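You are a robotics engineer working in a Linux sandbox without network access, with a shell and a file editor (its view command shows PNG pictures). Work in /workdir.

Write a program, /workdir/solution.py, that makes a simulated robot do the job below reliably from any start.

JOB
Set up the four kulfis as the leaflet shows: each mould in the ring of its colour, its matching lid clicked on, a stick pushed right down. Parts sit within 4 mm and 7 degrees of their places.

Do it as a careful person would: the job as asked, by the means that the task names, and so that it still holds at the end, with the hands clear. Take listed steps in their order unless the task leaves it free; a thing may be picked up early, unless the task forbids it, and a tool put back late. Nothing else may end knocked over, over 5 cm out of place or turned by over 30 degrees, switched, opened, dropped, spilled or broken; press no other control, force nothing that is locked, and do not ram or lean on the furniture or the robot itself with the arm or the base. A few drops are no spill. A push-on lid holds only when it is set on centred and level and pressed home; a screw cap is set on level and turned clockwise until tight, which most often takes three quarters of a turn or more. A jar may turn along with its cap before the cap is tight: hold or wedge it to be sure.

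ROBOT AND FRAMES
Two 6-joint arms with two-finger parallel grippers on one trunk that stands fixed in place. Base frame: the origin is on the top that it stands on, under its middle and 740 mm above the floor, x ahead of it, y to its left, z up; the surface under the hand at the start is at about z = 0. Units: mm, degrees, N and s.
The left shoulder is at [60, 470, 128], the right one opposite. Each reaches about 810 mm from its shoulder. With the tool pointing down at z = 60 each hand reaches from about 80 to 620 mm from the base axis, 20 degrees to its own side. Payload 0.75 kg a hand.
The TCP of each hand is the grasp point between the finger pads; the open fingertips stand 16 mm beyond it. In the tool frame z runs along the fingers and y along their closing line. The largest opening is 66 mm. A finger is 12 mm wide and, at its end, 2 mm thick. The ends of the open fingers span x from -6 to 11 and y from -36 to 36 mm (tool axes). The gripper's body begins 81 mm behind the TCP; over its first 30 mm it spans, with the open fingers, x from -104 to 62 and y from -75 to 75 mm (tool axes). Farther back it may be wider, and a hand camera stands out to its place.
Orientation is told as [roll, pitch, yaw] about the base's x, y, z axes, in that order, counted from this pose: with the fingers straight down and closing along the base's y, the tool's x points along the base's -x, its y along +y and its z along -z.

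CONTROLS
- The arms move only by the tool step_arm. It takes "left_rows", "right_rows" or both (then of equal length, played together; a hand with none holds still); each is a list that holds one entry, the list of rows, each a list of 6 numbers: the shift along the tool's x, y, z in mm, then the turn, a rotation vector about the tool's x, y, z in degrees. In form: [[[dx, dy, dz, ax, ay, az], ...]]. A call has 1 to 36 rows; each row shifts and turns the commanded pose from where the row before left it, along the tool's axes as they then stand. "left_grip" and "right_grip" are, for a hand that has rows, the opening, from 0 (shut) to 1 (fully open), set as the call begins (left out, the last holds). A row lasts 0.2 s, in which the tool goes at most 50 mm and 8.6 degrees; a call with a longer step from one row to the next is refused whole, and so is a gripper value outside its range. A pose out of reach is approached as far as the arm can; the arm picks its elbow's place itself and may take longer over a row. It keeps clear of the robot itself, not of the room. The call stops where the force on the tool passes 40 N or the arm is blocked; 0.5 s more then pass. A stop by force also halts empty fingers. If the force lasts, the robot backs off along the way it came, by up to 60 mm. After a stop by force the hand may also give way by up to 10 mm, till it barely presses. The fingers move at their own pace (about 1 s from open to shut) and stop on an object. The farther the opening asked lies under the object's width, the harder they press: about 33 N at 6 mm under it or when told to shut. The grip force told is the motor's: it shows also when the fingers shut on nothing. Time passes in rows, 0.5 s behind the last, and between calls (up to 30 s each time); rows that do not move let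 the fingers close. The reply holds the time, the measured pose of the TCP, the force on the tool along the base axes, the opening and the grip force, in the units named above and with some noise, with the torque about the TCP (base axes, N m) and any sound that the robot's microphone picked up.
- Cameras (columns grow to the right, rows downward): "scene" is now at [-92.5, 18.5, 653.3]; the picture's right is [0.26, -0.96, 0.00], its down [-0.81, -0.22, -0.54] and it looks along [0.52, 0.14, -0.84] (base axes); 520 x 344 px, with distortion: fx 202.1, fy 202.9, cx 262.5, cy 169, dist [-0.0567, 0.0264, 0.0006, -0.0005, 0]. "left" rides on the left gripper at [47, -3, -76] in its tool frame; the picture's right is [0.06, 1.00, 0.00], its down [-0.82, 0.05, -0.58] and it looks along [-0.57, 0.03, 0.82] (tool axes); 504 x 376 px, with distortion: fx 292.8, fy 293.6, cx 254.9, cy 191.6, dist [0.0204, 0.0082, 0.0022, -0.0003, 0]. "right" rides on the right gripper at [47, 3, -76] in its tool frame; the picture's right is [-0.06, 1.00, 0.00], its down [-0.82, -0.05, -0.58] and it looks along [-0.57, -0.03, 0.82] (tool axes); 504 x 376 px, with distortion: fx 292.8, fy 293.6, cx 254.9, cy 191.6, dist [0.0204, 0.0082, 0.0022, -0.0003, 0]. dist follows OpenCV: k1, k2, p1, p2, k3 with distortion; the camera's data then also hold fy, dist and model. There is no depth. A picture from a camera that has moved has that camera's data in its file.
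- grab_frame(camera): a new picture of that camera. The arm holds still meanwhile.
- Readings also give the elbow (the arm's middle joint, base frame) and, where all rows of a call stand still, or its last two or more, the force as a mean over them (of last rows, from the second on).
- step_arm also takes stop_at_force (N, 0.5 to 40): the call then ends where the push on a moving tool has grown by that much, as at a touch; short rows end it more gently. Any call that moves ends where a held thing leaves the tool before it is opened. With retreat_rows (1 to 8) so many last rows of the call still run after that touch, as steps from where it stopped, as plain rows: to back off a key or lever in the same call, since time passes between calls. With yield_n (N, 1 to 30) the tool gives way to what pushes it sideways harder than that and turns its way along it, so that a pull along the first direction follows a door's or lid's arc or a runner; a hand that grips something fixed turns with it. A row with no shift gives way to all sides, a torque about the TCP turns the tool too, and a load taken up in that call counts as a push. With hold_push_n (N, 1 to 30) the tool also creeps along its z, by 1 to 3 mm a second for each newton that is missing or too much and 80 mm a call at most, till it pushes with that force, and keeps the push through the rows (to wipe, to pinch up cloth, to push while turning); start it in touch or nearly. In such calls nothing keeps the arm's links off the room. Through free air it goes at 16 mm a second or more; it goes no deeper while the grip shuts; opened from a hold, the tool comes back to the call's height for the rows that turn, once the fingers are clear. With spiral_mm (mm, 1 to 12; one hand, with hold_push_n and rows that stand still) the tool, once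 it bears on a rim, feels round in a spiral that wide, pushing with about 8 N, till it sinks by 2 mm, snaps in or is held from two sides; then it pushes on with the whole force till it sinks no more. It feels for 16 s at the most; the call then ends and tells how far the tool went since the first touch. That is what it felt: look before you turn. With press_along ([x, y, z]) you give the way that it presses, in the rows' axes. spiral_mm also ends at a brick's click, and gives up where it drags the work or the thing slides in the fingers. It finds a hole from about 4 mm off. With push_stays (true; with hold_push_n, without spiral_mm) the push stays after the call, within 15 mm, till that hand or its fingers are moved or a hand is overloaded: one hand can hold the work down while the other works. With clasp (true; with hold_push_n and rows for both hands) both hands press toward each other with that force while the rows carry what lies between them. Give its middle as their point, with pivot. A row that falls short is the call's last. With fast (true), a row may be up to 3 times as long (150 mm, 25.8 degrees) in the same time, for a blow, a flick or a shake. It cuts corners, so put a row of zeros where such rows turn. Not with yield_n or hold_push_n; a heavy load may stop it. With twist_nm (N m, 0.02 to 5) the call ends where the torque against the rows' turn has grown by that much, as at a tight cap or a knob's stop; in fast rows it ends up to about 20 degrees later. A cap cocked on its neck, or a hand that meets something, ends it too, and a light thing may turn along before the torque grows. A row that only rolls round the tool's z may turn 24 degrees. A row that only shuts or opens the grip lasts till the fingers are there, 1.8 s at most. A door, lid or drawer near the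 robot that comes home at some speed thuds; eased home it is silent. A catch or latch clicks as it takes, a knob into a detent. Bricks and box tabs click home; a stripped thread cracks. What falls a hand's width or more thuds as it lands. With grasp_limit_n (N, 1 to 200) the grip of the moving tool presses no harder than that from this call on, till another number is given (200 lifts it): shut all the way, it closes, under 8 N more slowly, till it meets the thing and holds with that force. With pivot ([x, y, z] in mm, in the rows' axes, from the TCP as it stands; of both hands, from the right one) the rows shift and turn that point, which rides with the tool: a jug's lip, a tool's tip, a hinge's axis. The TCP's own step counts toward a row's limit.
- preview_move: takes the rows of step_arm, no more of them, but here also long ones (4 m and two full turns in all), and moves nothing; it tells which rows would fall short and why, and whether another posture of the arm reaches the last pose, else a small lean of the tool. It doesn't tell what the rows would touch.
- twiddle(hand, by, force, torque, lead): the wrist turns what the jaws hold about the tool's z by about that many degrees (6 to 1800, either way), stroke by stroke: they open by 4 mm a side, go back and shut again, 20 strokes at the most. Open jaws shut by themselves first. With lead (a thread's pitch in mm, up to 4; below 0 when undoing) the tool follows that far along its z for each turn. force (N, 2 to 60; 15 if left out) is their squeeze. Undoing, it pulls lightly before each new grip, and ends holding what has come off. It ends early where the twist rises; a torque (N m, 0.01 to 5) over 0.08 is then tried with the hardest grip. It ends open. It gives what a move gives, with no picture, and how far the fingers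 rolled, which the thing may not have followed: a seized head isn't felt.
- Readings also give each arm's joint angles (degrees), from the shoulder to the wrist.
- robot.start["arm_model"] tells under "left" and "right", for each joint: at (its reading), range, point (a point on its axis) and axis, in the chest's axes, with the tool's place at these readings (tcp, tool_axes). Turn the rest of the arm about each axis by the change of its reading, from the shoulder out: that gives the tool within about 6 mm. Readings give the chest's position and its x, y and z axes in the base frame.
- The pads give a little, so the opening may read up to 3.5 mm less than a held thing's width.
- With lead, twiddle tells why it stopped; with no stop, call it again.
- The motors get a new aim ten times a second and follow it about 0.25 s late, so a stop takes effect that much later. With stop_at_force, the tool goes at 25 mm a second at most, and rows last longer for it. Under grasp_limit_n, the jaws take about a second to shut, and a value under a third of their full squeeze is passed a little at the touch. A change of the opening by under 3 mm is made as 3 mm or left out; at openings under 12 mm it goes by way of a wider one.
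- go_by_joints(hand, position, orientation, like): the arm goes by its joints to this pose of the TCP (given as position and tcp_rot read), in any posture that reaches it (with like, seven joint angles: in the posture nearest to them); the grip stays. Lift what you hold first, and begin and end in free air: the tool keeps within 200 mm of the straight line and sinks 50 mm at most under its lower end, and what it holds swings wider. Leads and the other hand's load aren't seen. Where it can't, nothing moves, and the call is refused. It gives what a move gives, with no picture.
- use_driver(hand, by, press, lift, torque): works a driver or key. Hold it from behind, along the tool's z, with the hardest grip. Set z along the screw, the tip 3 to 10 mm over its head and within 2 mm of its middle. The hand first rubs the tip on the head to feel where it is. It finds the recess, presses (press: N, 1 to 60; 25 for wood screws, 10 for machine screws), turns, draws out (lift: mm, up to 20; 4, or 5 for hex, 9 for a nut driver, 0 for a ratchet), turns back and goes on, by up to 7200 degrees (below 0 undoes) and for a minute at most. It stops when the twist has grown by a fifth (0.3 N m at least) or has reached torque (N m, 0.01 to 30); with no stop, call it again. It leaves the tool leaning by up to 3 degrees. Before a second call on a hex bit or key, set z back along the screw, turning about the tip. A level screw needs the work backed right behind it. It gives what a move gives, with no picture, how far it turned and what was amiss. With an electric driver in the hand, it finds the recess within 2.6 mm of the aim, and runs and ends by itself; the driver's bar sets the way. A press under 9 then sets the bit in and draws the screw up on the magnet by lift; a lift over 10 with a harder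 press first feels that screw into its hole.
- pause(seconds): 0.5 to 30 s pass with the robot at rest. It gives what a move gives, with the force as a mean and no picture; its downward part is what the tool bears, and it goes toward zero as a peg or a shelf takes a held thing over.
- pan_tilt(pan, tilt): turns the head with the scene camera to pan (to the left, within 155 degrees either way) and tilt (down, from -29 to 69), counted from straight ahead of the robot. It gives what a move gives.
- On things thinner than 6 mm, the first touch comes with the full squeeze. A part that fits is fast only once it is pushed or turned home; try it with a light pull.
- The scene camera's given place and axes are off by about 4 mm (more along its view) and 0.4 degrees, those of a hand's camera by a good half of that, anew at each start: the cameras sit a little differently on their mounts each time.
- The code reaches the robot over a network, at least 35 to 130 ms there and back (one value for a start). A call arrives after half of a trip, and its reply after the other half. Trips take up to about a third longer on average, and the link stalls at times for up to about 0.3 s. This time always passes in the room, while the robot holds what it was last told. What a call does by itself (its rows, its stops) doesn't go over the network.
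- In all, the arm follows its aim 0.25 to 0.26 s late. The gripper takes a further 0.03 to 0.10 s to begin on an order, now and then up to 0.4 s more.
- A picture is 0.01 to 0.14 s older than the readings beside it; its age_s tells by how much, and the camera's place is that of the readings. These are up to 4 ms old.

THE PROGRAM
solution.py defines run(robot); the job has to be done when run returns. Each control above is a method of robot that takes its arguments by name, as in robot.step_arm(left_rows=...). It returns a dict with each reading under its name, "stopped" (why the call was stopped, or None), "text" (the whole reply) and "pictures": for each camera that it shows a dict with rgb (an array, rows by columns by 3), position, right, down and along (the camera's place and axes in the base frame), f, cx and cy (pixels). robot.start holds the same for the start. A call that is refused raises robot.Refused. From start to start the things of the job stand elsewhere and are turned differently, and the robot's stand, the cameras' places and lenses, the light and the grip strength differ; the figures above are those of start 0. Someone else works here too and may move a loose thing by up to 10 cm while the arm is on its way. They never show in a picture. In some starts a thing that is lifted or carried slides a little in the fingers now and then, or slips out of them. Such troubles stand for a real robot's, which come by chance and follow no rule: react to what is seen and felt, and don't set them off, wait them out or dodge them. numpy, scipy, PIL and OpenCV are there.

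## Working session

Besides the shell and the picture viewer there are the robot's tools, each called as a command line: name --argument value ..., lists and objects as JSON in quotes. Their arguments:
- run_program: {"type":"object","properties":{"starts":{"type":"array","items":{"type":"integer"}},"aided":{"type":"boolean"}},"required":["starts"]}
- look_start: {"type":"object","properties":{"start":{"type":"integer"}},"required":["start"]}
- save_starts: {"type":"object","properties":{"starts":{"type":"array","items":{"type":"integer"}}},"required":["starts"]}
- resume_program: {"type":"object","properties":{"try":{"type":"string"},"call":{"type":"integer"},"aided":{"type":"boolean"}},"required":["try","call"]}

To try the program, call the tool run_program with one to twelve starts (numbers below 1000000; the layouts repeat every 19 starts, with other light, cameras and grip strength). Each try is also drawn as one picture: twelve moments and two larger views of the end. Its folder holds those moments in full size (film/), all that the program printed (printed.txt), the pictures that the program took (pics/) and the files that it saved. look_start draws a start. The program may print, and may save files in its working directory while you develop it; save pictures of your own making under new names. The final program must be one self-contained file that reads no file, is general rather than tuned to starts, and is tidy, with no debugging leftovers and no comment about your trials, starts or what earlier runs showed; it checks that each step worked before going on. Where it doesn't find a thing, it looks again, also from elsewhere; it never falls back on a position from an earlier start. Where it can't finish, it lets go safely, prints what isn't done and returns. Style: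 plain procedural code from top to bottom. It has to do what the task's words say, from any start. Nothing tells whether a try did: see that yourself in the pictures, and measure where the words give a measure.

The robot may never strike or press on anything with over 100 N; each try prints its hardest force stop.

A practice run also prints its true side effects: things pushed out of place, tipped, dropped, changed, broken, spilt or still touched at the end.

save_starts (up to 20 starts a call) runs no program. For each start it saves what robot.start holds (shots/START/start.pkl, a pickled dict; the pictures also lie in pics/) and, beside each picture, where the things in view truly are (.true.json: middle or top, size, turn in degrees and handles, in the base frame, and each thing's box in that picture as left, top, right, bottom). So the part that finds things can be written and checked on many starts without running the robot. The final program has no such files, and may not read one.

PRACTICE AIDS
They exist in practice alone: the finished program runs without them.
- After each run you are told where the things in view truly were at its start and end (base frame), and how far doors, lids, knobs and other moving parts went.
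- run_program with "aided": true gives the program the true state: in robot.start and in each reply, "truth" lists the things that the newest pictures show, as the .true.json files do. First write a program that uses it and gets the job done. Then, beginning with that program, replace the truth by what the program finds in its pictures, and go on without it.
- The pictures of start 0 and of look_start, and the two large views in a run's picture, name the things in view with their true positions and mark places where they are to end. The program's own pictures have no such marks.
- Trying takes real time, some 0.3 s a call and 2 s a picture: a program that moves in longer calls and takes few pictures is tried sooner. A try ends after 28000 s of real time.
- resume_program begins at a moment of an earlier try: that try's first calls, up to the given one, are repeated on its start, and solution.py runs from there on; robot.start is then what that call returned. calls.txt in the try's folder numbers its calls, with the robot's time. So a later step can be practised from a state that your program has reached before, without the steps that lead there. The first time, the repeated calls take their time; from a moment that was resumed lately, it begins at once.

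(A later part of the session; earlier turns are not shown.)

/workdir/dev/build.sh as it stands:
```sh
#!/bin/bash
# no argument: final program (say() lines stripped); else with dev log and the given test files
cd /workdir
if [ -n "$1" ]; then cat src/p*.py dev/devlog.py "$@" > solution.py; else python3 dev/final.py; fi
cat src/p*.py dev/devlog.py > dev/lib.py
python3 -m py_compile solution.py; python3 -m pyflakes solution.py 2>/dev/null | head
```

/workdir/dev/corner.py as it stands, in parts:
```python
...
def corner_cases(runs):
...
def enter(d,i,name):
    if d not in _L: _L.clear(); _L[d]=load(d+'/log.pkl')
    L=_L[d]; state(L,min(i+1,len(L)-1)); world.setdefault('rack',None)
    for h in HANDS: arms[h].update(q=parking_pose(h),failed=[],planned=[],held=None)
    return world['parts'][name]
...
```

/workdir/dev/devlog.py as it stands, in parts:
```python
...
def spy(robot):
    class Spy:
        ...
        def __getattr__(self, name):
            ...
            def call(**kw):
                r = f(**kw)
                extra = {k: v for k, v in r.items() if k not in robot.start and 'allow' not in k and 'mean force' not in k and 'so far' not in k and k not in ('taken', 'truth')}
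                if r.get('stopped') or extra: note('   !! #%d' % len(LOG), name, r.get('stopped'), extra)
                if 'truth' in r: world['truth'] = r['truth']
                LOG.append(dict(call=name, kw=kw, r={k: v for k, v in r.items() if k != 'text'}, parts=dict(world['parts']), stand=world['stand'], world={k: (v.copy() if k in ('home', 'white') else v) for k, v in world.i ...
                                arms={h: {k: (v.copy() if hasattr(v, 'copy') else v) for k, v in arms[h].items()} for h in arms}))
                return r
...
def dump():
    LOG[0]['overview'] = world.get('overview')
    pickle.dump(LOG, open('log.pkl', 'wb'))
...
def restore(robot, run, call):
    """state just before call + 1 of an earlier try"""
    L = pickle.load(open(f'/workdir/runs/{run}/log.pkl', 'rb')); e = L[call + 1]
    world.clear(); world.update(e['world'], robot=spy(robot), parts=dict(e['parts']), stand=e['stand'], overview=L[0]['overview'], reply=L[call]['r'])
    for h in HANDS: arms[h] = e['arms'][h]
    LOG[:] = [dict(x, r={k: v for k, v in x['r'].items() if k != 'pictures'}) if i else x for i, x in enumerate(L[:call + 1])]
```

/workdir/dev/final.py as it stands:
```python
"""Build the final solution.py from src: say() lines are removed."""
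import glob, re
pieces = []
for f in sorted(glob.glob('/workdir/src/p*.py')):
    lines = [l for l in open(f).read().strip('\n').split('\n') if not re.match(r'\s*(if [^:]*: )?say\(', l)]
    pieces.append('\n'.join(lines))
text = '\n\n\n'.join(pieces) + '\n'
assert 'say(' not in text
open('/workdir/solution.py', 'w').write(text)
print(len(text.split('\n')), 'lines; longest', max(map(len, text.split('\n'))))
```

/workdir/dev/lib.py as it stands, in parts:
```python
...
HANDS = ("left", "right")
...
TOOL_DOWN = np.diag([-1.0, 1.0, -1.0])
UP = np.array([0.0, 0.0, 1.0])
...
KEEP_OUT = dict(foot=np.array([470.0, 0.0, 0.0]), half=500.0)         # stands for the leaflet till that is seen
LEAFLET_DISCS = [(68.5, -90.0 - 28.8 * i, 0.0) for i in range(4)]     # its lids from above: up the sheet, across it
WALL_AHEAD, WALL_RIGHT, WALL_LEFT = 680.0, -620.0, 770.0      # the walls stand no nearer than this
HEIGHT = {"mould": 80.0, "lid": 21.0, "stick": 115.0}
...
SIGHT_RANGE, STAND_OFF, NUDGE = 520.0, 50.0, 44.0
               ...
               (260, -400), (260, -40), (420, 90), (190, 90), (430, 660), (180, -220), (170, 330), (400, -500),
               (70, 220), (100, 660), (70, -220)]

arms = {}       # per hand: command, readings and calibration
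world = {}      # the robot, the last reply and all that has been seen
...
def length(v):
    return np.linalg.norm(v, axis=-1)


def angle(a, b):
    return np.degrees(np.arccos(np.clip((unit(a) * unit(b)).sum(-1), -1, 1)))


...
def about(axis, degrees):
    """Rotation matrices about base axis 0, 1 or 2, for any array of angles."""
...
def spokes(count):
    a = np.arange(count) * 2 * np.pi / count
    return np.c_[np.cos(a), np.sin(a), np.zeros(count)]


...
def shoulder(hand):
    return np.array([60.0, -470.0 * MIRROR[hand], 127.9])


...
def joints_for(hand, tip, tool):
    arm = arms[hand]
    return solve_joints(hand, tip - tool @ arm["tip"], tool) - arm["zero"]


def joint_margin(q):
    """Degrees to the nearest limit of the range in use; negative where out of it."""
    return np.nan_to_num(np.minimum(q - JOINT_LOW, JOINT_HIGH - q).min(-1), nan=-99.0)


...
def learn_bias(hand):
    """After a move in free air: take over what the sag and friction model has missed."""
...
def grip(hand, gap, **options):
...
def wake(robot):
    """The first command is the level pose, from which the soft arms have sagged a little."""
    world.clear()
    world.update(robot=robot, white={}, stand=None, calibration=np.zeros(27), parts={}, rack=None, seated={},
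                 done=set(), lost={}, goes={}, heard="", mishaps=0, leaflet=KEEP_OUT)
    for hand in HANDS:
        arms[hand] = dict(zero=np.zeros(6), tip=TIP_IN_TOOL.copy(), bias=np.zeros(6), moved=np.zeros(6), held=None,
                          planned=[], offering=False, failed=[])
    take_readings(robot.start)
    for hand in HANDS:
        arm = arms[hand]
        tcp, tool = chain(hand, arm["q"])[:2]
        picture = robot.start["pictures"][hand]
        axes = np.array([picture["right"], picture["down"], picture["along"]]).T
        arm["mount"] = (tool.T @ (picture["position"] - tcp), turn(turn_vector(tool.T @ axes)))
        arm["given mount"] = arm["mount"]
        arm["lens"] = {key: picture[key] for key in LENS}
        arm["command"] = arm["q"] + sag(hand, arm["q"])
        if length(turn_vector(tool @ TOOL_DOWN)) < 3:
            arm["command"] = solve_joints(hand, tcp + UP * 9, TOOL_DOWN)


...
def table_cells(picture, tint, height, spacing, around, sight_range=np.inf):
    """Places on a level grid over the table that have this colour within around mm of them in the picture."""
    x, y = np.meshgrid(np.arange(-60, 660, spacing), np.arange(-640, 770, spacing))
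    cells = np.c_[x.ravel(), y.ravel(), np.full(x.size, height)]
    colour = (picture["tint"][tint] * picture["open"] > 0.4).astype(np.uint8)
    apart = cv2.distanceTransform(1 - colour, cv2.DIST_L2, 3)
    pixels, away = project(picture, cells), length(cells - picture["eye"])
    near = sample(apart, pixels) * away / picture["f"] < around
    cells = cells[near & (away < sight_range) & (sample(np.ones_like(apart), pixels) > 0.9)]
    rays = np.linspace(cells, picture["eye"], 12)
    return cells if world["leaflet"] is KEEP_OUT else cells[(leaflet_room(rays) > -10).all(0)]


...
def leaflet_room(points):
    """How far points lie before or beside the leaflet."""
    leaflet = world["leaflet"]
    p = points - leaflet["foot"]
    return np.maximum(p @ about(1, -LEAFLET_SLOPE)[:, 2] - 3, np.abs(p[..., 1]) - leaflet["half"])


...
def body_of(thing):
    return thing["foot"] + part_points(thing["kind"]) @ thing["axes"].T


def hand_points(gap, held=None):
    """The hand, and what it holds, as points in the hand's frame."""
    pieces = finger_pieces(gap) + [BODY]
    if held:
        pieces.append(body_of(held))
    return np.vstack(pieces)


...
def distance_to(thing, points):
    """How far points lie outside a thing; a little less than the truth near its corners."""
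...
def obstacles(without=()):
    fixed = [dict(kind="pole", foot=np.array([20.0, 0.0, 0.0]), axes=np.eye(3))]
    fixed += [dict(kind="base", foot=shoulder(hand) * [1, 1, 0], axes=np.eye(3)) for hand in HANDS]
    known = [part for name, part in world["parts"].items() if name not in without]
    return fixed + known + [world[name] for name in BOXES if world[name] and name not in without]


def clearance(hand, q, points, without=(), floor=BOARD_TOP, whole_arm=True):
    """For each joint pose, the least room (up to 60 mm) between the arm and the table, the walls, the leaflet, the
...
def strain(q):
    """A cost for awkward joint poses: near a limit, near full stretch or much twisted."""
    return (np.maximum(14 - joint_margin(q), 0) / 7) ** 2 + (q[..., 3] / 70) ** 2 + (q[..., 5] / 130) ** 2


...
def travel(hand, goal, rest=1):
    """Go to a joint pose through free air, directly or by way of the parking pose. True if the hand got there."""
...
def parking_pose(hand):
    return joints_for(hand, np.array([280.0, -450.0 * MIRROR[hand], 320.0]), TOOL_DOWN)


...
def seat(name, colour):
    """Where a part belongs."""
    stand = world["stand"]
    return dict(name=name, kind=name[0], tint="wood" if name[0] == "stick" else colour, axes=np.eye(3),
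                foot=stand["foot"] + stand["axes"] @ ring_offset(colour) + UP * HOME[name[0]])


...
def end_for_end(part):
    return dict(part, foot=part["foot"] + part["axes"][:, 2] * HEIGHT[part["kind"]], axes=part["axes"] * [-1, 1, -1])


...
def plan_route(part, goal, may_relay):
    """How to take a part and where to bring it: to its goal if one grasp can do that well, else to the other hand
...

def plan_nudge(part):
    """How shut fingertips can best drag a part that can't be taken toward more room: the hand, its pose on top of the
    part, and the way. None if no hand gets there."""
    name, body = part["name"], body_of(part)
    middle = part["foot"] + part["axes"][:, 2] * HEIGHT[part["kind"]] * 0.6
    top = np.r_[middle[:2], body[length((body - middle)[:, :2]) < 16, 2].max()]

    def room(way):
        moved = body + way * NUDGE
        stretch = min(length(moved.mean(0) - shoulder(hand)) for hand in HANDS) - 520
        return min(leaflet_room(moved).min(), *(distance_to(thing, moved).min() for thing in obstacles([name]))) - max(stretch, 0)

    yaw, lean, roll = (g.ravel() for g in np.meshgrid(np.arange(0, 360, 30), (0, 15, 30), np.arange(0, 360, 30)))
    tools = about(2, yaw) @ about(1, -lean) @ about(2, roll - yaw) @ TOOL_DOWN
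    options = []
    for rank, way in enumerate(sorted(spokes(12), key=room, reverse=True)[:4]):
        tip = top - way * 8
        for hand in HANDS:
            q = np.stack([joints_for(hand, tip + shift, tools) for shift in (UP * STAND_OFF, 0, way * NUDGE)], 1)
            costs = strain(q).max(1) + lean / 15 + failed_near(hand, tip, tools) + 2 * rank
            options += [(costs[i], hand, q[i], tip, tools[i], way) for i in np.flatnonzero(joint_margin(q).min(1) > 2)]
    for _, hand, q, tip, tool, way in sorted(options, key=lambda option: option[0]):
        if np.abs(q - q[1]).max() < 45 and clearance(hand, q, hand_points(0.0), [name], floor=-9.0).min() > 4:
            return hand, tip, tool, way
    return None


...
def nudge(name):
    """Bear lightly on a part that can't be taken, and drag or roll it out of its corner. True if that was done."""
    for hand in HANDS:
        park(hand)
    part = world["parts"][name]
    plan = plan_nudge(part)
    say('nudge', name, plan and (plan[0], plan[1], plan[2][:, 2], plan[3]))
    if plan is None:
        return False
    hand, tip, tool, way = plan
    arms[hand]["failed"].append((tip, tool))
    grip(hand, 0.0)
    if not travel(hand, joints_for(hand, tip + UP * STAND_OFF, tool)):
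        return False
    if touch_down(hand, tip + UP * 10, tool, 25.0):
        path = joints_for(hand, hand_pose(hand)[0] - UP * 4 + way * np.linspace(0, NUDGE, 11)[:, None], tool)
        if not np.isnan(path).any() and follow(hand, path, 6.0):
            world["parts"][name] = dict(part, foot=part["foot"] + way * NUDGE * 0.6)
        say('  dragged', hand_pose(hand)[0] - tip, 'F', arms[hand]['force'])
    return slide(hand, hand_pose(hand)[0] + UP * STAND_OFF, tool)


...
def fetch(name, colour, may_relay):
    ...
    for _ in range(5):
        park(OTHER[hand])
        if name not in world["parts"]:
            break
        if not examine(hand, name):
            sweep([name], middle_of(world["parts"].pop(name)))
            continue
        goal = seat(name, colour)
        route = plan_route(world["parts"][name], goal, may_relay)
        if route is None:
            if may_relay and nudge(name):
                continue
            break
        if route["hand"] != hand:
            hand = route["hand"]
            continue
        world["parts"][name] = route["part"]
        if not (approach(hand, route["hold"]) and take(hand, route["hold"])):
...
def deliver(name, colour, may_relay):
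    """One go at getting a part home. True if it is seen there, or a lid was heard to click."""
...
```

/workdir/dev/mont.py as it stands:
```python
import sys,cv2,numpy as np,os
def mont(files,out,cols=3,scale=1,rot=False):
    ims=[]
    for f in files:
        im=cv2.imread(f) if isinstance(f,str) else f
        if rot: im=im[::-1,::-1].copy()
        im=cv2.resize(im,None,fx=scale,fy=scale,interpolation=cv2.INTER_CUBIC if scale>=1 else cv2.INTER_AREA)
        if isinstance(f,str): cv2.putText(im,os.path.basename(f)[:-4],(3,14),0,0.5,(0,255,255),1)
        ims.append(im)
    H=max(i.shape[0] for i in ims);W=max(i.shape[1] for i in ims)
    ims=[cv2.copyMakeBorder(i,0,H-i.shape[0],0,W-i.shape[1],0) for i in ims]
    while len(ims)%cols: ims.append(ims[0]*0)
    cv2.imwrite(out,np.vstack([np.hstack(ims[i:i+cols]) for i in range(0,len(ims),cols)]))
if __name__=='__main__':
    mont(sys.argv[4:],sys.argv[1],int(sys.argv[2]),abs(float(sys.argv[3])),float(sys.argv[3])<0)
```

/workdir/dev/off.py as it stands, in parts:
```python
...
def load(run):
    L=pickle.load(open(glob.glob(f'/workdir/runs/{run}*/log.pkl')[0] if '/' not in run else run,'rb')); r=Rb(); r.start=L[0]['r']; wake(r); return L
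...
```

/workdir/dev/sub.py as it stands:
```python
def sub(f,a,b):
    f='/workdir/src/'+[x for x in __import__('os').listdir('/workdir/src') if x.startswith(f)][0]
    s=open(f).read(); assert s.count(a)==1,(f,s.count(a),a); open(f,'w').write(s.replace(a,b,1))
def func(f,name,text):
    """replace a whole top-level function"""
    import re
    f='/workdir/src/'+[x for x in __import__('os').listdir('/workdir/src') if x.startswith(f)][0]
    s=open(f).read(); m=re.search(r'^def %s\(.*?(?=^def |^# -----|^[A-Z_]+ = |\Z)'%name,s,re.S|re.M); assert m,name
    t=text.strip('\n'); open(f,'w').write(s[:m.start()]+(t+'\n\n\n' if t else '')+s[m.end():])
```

```bash
cd /workdir; ./py - <<'E'
from sub import *
func('p7','plan_nudge','''def plan_nudge(part):
    """How shut fingertips can best draw a part that can't be taken toward more room, bearing on its top or hooked
    behind an end: the hand, its pose there, and the way. None if no hand gets there."""
    name, body, axis = part["name"], body_of(part), part["axes"][:, 2]
    ways = spokes(12) @ about(2, np.degrees(np.arctan2(axis[1], axis[0]))).T
    yaw, lean, roll = (g.ravel() for g in np.meshgrid(np.arange(0, 360, 30), (0, 15, 30, 45), np.arange(0, 360, 30)))
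    tools = about(2, yaw) @ about(1, -lean) @ about(2, roll - yaw) @ TOOL_DOWN
    options = []
    for share, way in [(0.6, way) for way in ways] + [(0.0, ways[i]) for i in (-1, 0, 1)] + [(1.0, way) for way in ways[5:8]]:
        place, moved = part["foot"] + axis * HEIGHT[part["kind"]] * share, body + way * NUDGE
        tip = np.r_[place[:2], body[length((body - place)[:, :2]) < 16, 2].max()] - way * 8
        room = min(leaflet_room(moved).min(), *(distance_to(thing, moved).min() for thing in obstacles([name])))
        stretch = max(min(length(moved.mean(0) - shoulder(hand)) for hand in HANDS) - 520, 0)
        tried = sum(np.exp(-(length(tip - old) / 25) ** 2 - (angle(way, went) / 50) ** 2) for old, went in world["nudges"])
        for hand in HANDS if room > -8 else ():
            q = np.stack([joints_for(hand, tip + shift, tools) for shift in (UP * STAND_OFF, 0, way * NUDGE)], 1)
            costs = strain(q).max(1) + lean / 15 + (stretch - room) / 5 + 6 * tried
            options += [(costs[i], hand, q[i], tip, tools[i], way) for i in np.flatnonzero(joint_margin(q).min(1) > 2)]
    for _, hand, q, tip, tool, way in sorted(options, key=lambda option: option[0]):
        if np.abs(q - q[1]).max() < 45 and clearance(hand, q, hand_points(0.0), [name], floor=-9.0).min() > 4:
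            return hand, tip, tool, way
    return None
''')
sub('p8','''    arms[hand]["failed"].append((tip, tool))
    grip(hand, 0.0)
    if not travel(hand, joints_for(hand, tip + UP * STAND_OFF, tool)):
        return False
''','''    world["nudges"].append((tip, way))
    grip(hand, 0.0)
    if not travel(hand, joints_for(hand, tip + UP * STAND_OFF, tool)):
        return False
    learn_bias(hand)
''')
sub('p2','''done=set(), lost={}, goes={}, heard="", mishaps=0, leaflet=KEEP_OUT)''','''done=set(), lost={}, goes={}, nudges=[], heard="", mishaps=0, leaflet=KEEP_OUT)''')
sub('p9','''        route = plan_route(world["parts"][name], goal, may_relay)
''','''        looking, arms[hand]["q"] = arms[hand]["q"], parking_pose(hand)      # it makes way if the other hand is to go
        route = plan_route(world["parts"][name], goal, may_relay)
        arms[hand]["q"] = looking
''')
sub('p1','WALL_AHEAD, WALL_RIGHT, WALL_LEFT = 680.0, -620.0, 770.0 ','WALL_AHEAD, WALL_RIGHT, WALL_LEFT = 680.0, -620.0, 950.0 ')
sub('p3','np.arange(-640, 770, spacing)','np.arange(-640, 900, spacing)')
sub('p1','''(70, 220), (100, 660), (70, -220)]''','''(70, 220), (100, 660), (70, -220), (300, 780)]''')
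E
dev/build.sh dev/t_drop.py; cat > dev/tmp_a.py <<'E'
from corner import *
import lib
lib.say=lambda *a:None
for d,i,name in corner_cases(['030']):
    part=enter(d,i,name); world['nudges']=[]
    col=name[1] if name[0]!='stick' else 'pink'
    t=time.time(); r=plan_route(part,seat(name,col),True)
    print(d[-11:],i,name,part['foot'].round(),end_for_end(part)['foot'].round(), r and (round(r['cost'],1),r['hand'],r['to']), '%.1fs'%(time.time()-t))
    if not r:
        for k in range(4):
            t=time.time(); p=plan_nudge(part)
            print('     ',p and (p[0],p[1].round(),p[2][:,2].round(2),p[3].round(2)),'%.1fs'%(time.time()-t))
            if not p: break
            world['nudges'].append((p[1],p[3]))
E
time ./py dev/tmp_a.py
```

```text
030_start53 452 ('stick', 0) [491. -59.   4.] [429.  37.  11.] None 1.1s
      None 2.7s
030_start54 108 ('mould', 'yellow') [390. 188.  16.] [470. 181.  24.] None 1.1s
      ('left', array([441., 177.,  45.]), array([ 0.,  0., -1.]), array([-0.43,  0.9 ,  0.  ])) 0.1s
      ('left', array([476., 177.,  47.]), array([ 0.,  0., -1.]), array([-0.82,  0.57,  0.  ])) 0.2s
      ('left', array([441., 177.,  45.]), array([ 0.,  0., -1.]), array([-0.43,  0.9 ,  0.  ])) 0.1s
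      ('left', array([476., 177.,  47.]), array([ 0.,  0., -1.]), array([-0.82,  0.57,  0.  ])) 0.3s
030_start54 435 ('mould', 'green') [393. 184.  16.] [472. 181.  24.] None 1.5s
      ('left', array([444., 175.,  45.]), array([ 0.,  0., -1.]), array([-0.47,  0.88,  0.  ])) 0.1s
      ('left', array([479., 177.,  47.]), array([ 0.,  0., -1.]), array([-0.85,  0.53,  0.  ])) 0.2s
      ('left', array([447., 178.,  45.]), array([ 0.,  0., -1.]), array([-0.85,  0.53,  0.  ])) 0.0s
      ('left', array([479., 177.,  47.]), array([ 0.,  0., -1.]), array([-0.85,  0.53,  0.  ])) 0.2s
030_start56 212 ('mould', 'yellow') [350. 163.  16.] [429. 172.  24.] None 1.6s
      ('left', array([398., 160.,  46.]), array([ 0.,  0., -1.]), array([-0.12,  0.99,  0.  ])) 0.1s
      ('left', array([436., 169.,  47.]), array([ 0.,  0., -1.]), array([-0.92,  0.4 ,  0.  ])) 0.2s
      ('left', array([394., 161.,  46.]), array([ 0.,  0., -1.]), array([0.4 , 0.92, 0.  ])) 0.4s
      ('left', array([343., 158.,  34.]), array([-0.25, -0.43, -0.87]), array([0.8, 0.6, 0. ])) 0.5s
030_start58 671 ('stick', 2) [495.  42.   3.] [530. -68.   3.] None 0.5s
      None 1.9s
030_start59 572 ('stick', 2) [394. -64.   2.] [479.  13.   6.] (np.float64(4.2), 'right', 'seat') 0.5s
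030_start59 709 ('stick', 1) [465.   7.   2.] [418. -98.   3.] (np.float64(7.2), 'right', 'seat') 0.6s
030_start59 723 ('stick', 1) [454. -16.   3.] [ 407. -120.    3.] (np.float64(12.5), 'right', 'seat') 0.8s
030_start59 804 ('stick', 0) [ 598. -185.    1.] [ 490. -147.    3.] None 0.8s
      None 6.3s
real	0m23.828s
user	0m23.424s
sys	0m0.464s
```

```bash
cd /workdir; cat dev/t_resume.py; sed -n 85,112p runs/030_start54/calls.txt; grep -n "^#\(8[7-9]\|9[0-9]\|10[0-9]\) " runs/030_start54/log.txt | cut -c1-150
```

```text
# dev test: go on from a moment of an earlier try with one part
TESTS = [('015_start18', 142, ('mould', 'green'), 'green'), ('015_start3', 260, ('mould', 'pink'), 'pink'), ('015_start17', 236, ('mould', 'yellow'), 'yellow'),
         ('015_start6', 243, ('mould', 'pink'), 'pink'), ('015_start12', 201, ('mould', 'yellow'), 'yellow'), ('015_start15', 359, ('lid', 'green'), 'green'),
         ('015_start1', 482, ('stick', 2), 'brown'), ('015_start1', 507, ('stick', 3), 'pink'), ('015_start18', 369, ('stick', 3), 'brown'), ('015_start15', 515, ('stick', 0), 'yellow')]
def run(robot):
    def time_of(run, call): return float(open(f'/workdir/runs/{run}/calls.txt').read().split('\n')[call - 1].split()[1])
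    run_, call, name, colour = min(TESTS, key=lambda t: abs(time_of(t[0], t[1]) - robot.start['time']))
    restore(robot, run_, call); world['reply'] = dict(time=0)
    say('RESUME', run_, call)
    for h in HANDS: holding(h)
    try:
        for _ in range(4):
            if deliver(name, colour, True): print('delivered'); break
    finally: dump()
85 179.7 s step_arm
86 181.7 s step_arm
87 181.7 s grab_frame
88 185.9 s step_arm
89 189.3 s step_arm
90 190.5 s step_arm
91 190.5 s grab_frame
92 192.2 s step_arm
93 195.8 s step_arm
94 195.8 s grab_frame
95 197.3 s step_arm
96 197.3 s grab_frame
97 199.0 s step_arm
98 200.3 s step_arm
99 201.1 s step_arm
100 203.4 s step_arm
101 205.2 s step_arm
102 206.9 s step_arm
103 208.7 s step_arm
104 208.8 s grab_frame
105 211.8 s step_arm
106 211.8 s grab_frame
107 213.1 s step_arm
108 213.1 s grab_frame
109 216.6 s step_arm
110 218.4 s step_arm
111 221.4 s step_arm
112 224.7 s step_arm
21:#87 t182   anchor stand [0.36 0.67 1.31] 0.9184549356223176 233 sight [ 0.42  0.73 -0.54] 247
22:#87 t182   inspect ('mould', 'brown') [-0.99  0.95 -1.87] tilt 0.5 0.77 116
23:#87 t182 ===== ('mould', 'yellow') yellow
24:#91 t190 route ('mould', 'yellow') [261.34 437.33   7.19] tilt 0 0.0 left 10  seat None
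25:#94 t196   pick look 50.0 [1.08 1.12 0.07] tilt 0.4 0.76 68
26:#96 t197   pick look 18.0 [-0.19 -0.3   0.48] tilt 0.7 0.62 76
27:#99 t201   gripped 44.0 [ 0.17  0.   -0.74]
29:#101 t205 NOT IN -37.5
30:#101 t205 LOST ('mould', 'yellow') 12.1
31:#101 t205 ===== ('mould', 'yellow') yellow
32:#106 t212 FOUND ('mould', 'yellow') [429.86 184.88  20.24] tilt 85 0.78 143 true [([427.0, 185.0, 20.0], 84)]
33:#108 t213 route ('mould', 'yellow') [390.39 187.98  16.29] tilt 85 inf left 170  seat None
34:#109 t217 nudge ('mould', 'yellow') ('left', array([442.01, 177.14,  45.38]), array([ 0.,  0., -1.]), array([-0.5 ,  0.87,  0.  ]))
```

```bash
cd /workdir; cat > dev/t_resume2.py <<'E'

def run(robot):
    restore(robot, '030_start54', 108); world['reply'] = dict(time=0)
    world.update(nudges=[], seated={('mould', 'brown'): 'brown'}, done={('mould', 'brown')}, lost={}, goes={})
    if HOOK: world['nudges'] = [(np.array([441., 177., 45.]), np.array([-0.43, 0.9, 0.]))]
    try:
        for _ in range(3):
            if deliver(('mould', 'yellow'), 'yellow', True): print('delivered'); break
    finally: dump()
HOOK = True
E
sed -i "s/if k in ('home', 'white') else v/if k in ('home', 'white', 'seated', 'done', 'lost', 'goes', 'nudges') else v/" dev/devlog.py
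dev/build.sh dev/t_resume2.py
```

```text
(no output)
```

resume_program --try "030_start54" --call 108 --aided true

```text
start 54: the program ran to its end; ended at 373 s after 95 calls; force stops 0; side effects: none; picture: runs/031_start54/film.png
truly, at the start (base frame, mm): kulfi stand middle [296.0, 143.0, 25.0], turned 173.0 degrees; mango mould middle [259.0, 438.0, 49.0], turned 161.0 degrees; bamboo stick middle [440.0, -145.0, 67.0], turned -90.0 degrees; pistachio mould middle [427.0, 385.0, 49.0], turned 174.0 degrees; bamboo stick middle [440.0, -185.0, 67.0], turned -90.0 degrees; rose mould middle [331.0, 215.0, 23.0], turned 170.0 degrees; bamboo stick middle [440.0, -225.0, 67.0], turned -90.0 degrees; chocolate mould middle [454.0, 503.0, 20.0], turned 8.0 degrees; bamboo stick middle [440.0, -265.0, 67.0], turned -90.0 degrees; yellow mould lid middle [266.0, -252.0, 20.0], turned -90.0 degrees; green mould lid middle [354.0, -158.0, 20.0], turned -90.0 degrees; pink mould lid middle [266.0, -158.0, 20.0], turned -90.0 degrees; brown mould lid middle [347.0, -292.0, 20.0], turned 2.0 degrees; stick board middle [345.0, -205.0, 17.0], turned -90.0 degrees; kulfi leaflet middle [571.0, 135.0, 133.0], turned -91.0 degrees; mould board middle [351.0, 366.0, 5.0], turned -88.0 degrees
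truly, at the end (base frame, mm): kulfi stand middle [296.0, 143.0, 25.0], turned 173.0 degrees; mango mould middle [403.0, 131.0, 47.0], turned 90.0 degrees; bamboo stick middle [440.0, -145.0, 67.0], turned -90.0 degrees; pistachio mould middle [496.0, 390.0, 20.0], turned 109.0 degrees; bamboo stick middle [440.0, -185.0, 67.0], turned -90.0 degrees; rose mould middle [331.0, 215.0, 23.0], turned 170.0 degrees; bamboo stick middle [440.0, -225.0, 67.0], turned -90.0 degrees; chocolate mould middle [187.0, 155.0, 47.0], turned 163.0 degrees; bamboo stick middle [440.0, -265.0, 67.0], turned -90.0 degrees; yellow mould lid middle [266.0, -252.0, 20.0], turned -90.0 degrees; green mould lid middle [354.0, -158.0, 20.0], turned -90.0 degrees; pink mould lid middle [266.0, -158.0, 20.0], turned -90.0 degrees; brown mould lid middle [347.0, -292.0, 20.0], turned 2.0 degrees; kulfi leaflet middle [571.0, 135.0, 133.0], turned -91.0 degrees; mould board middle [351.0, 366.0, 5.0], turned -88.0 degrees; stick board middle [345.0, -205.0, 17.0], turned -90.0 degrees
delivered
```

```bash
cd /workdir; grep -E "nudge|dragged|route|LOST|MISS|NO " runs/031_start54/log.txt | cut -c1-200; cat > dev/tmp_a.py <<'E'
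from off import *
L=load('runs/030_start54/log.pkl'); prev=None
for i,e in enumerate(L[:110]):
    t=[t for t in e['r'].get('truth',[]) if t['name']=='pistachio mould']
    if t and t[0]['centre']!=prev: prev=t[0]['centre']; print(i,prev,t[0]['tilt'])
E
./py dev/tmp_a.py
```

```text
#110 t214 route ('mould', 'yellow') [390.24 187.86  16.02] tilt 84 inf left 170  seat None
#111 t218 nudge ('mould', 'yellow') ('left', array([476.16, 176.82,  46.79]), array([ 0.,  0., -1.]), array([-0.82,  0.57,  0.  ]))
#123 t239   dragged [-32.37  23.57  -6.72] F [ 4.  -2.2  0.8]
#127 t247 route ('mould', 'yellow') [358.65 189.17  13.33] tilt 84 inf left 170  seat None
#128 t251 nudge ('mould', 'yellow') ('left', array([402.79, 186.05,  43.39]), array([ 0.,  0., -1.]), array([0.42, 0.91, 0.  ]))
#138 t267   dragged [16.57 32.98 -2.11] F [ 1.3 -2.6  3.7]
#142 t273 route ('mould', 'yellow') [375.87 213.39  15.94] tilt 85 11.1 left -100  table (array([150.26, -20.  ,  15.5 ]), 84)
#167 t311 route ('mould', 'yellow') [149.3  -23.27  16.38] tilt 85 2.0 right -50  seat None
#170 t319 route ('mould', 'yellow') [148.03 -23.69  16.87] tilt 85 1.9 right -50  seat None
0 [427.0, 385.0, 49.0] 0
66 [427.0, 384.0, 49.0] 0
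101 [501.0, 387.0, 22.0] 84
102 [496.0, 390.0, 20.0] 84
```

```bash
cd /workdir; cp -r src dev/old/src_031; dev/build.sh dev/t_drop.py
```

```text
(no output)
```

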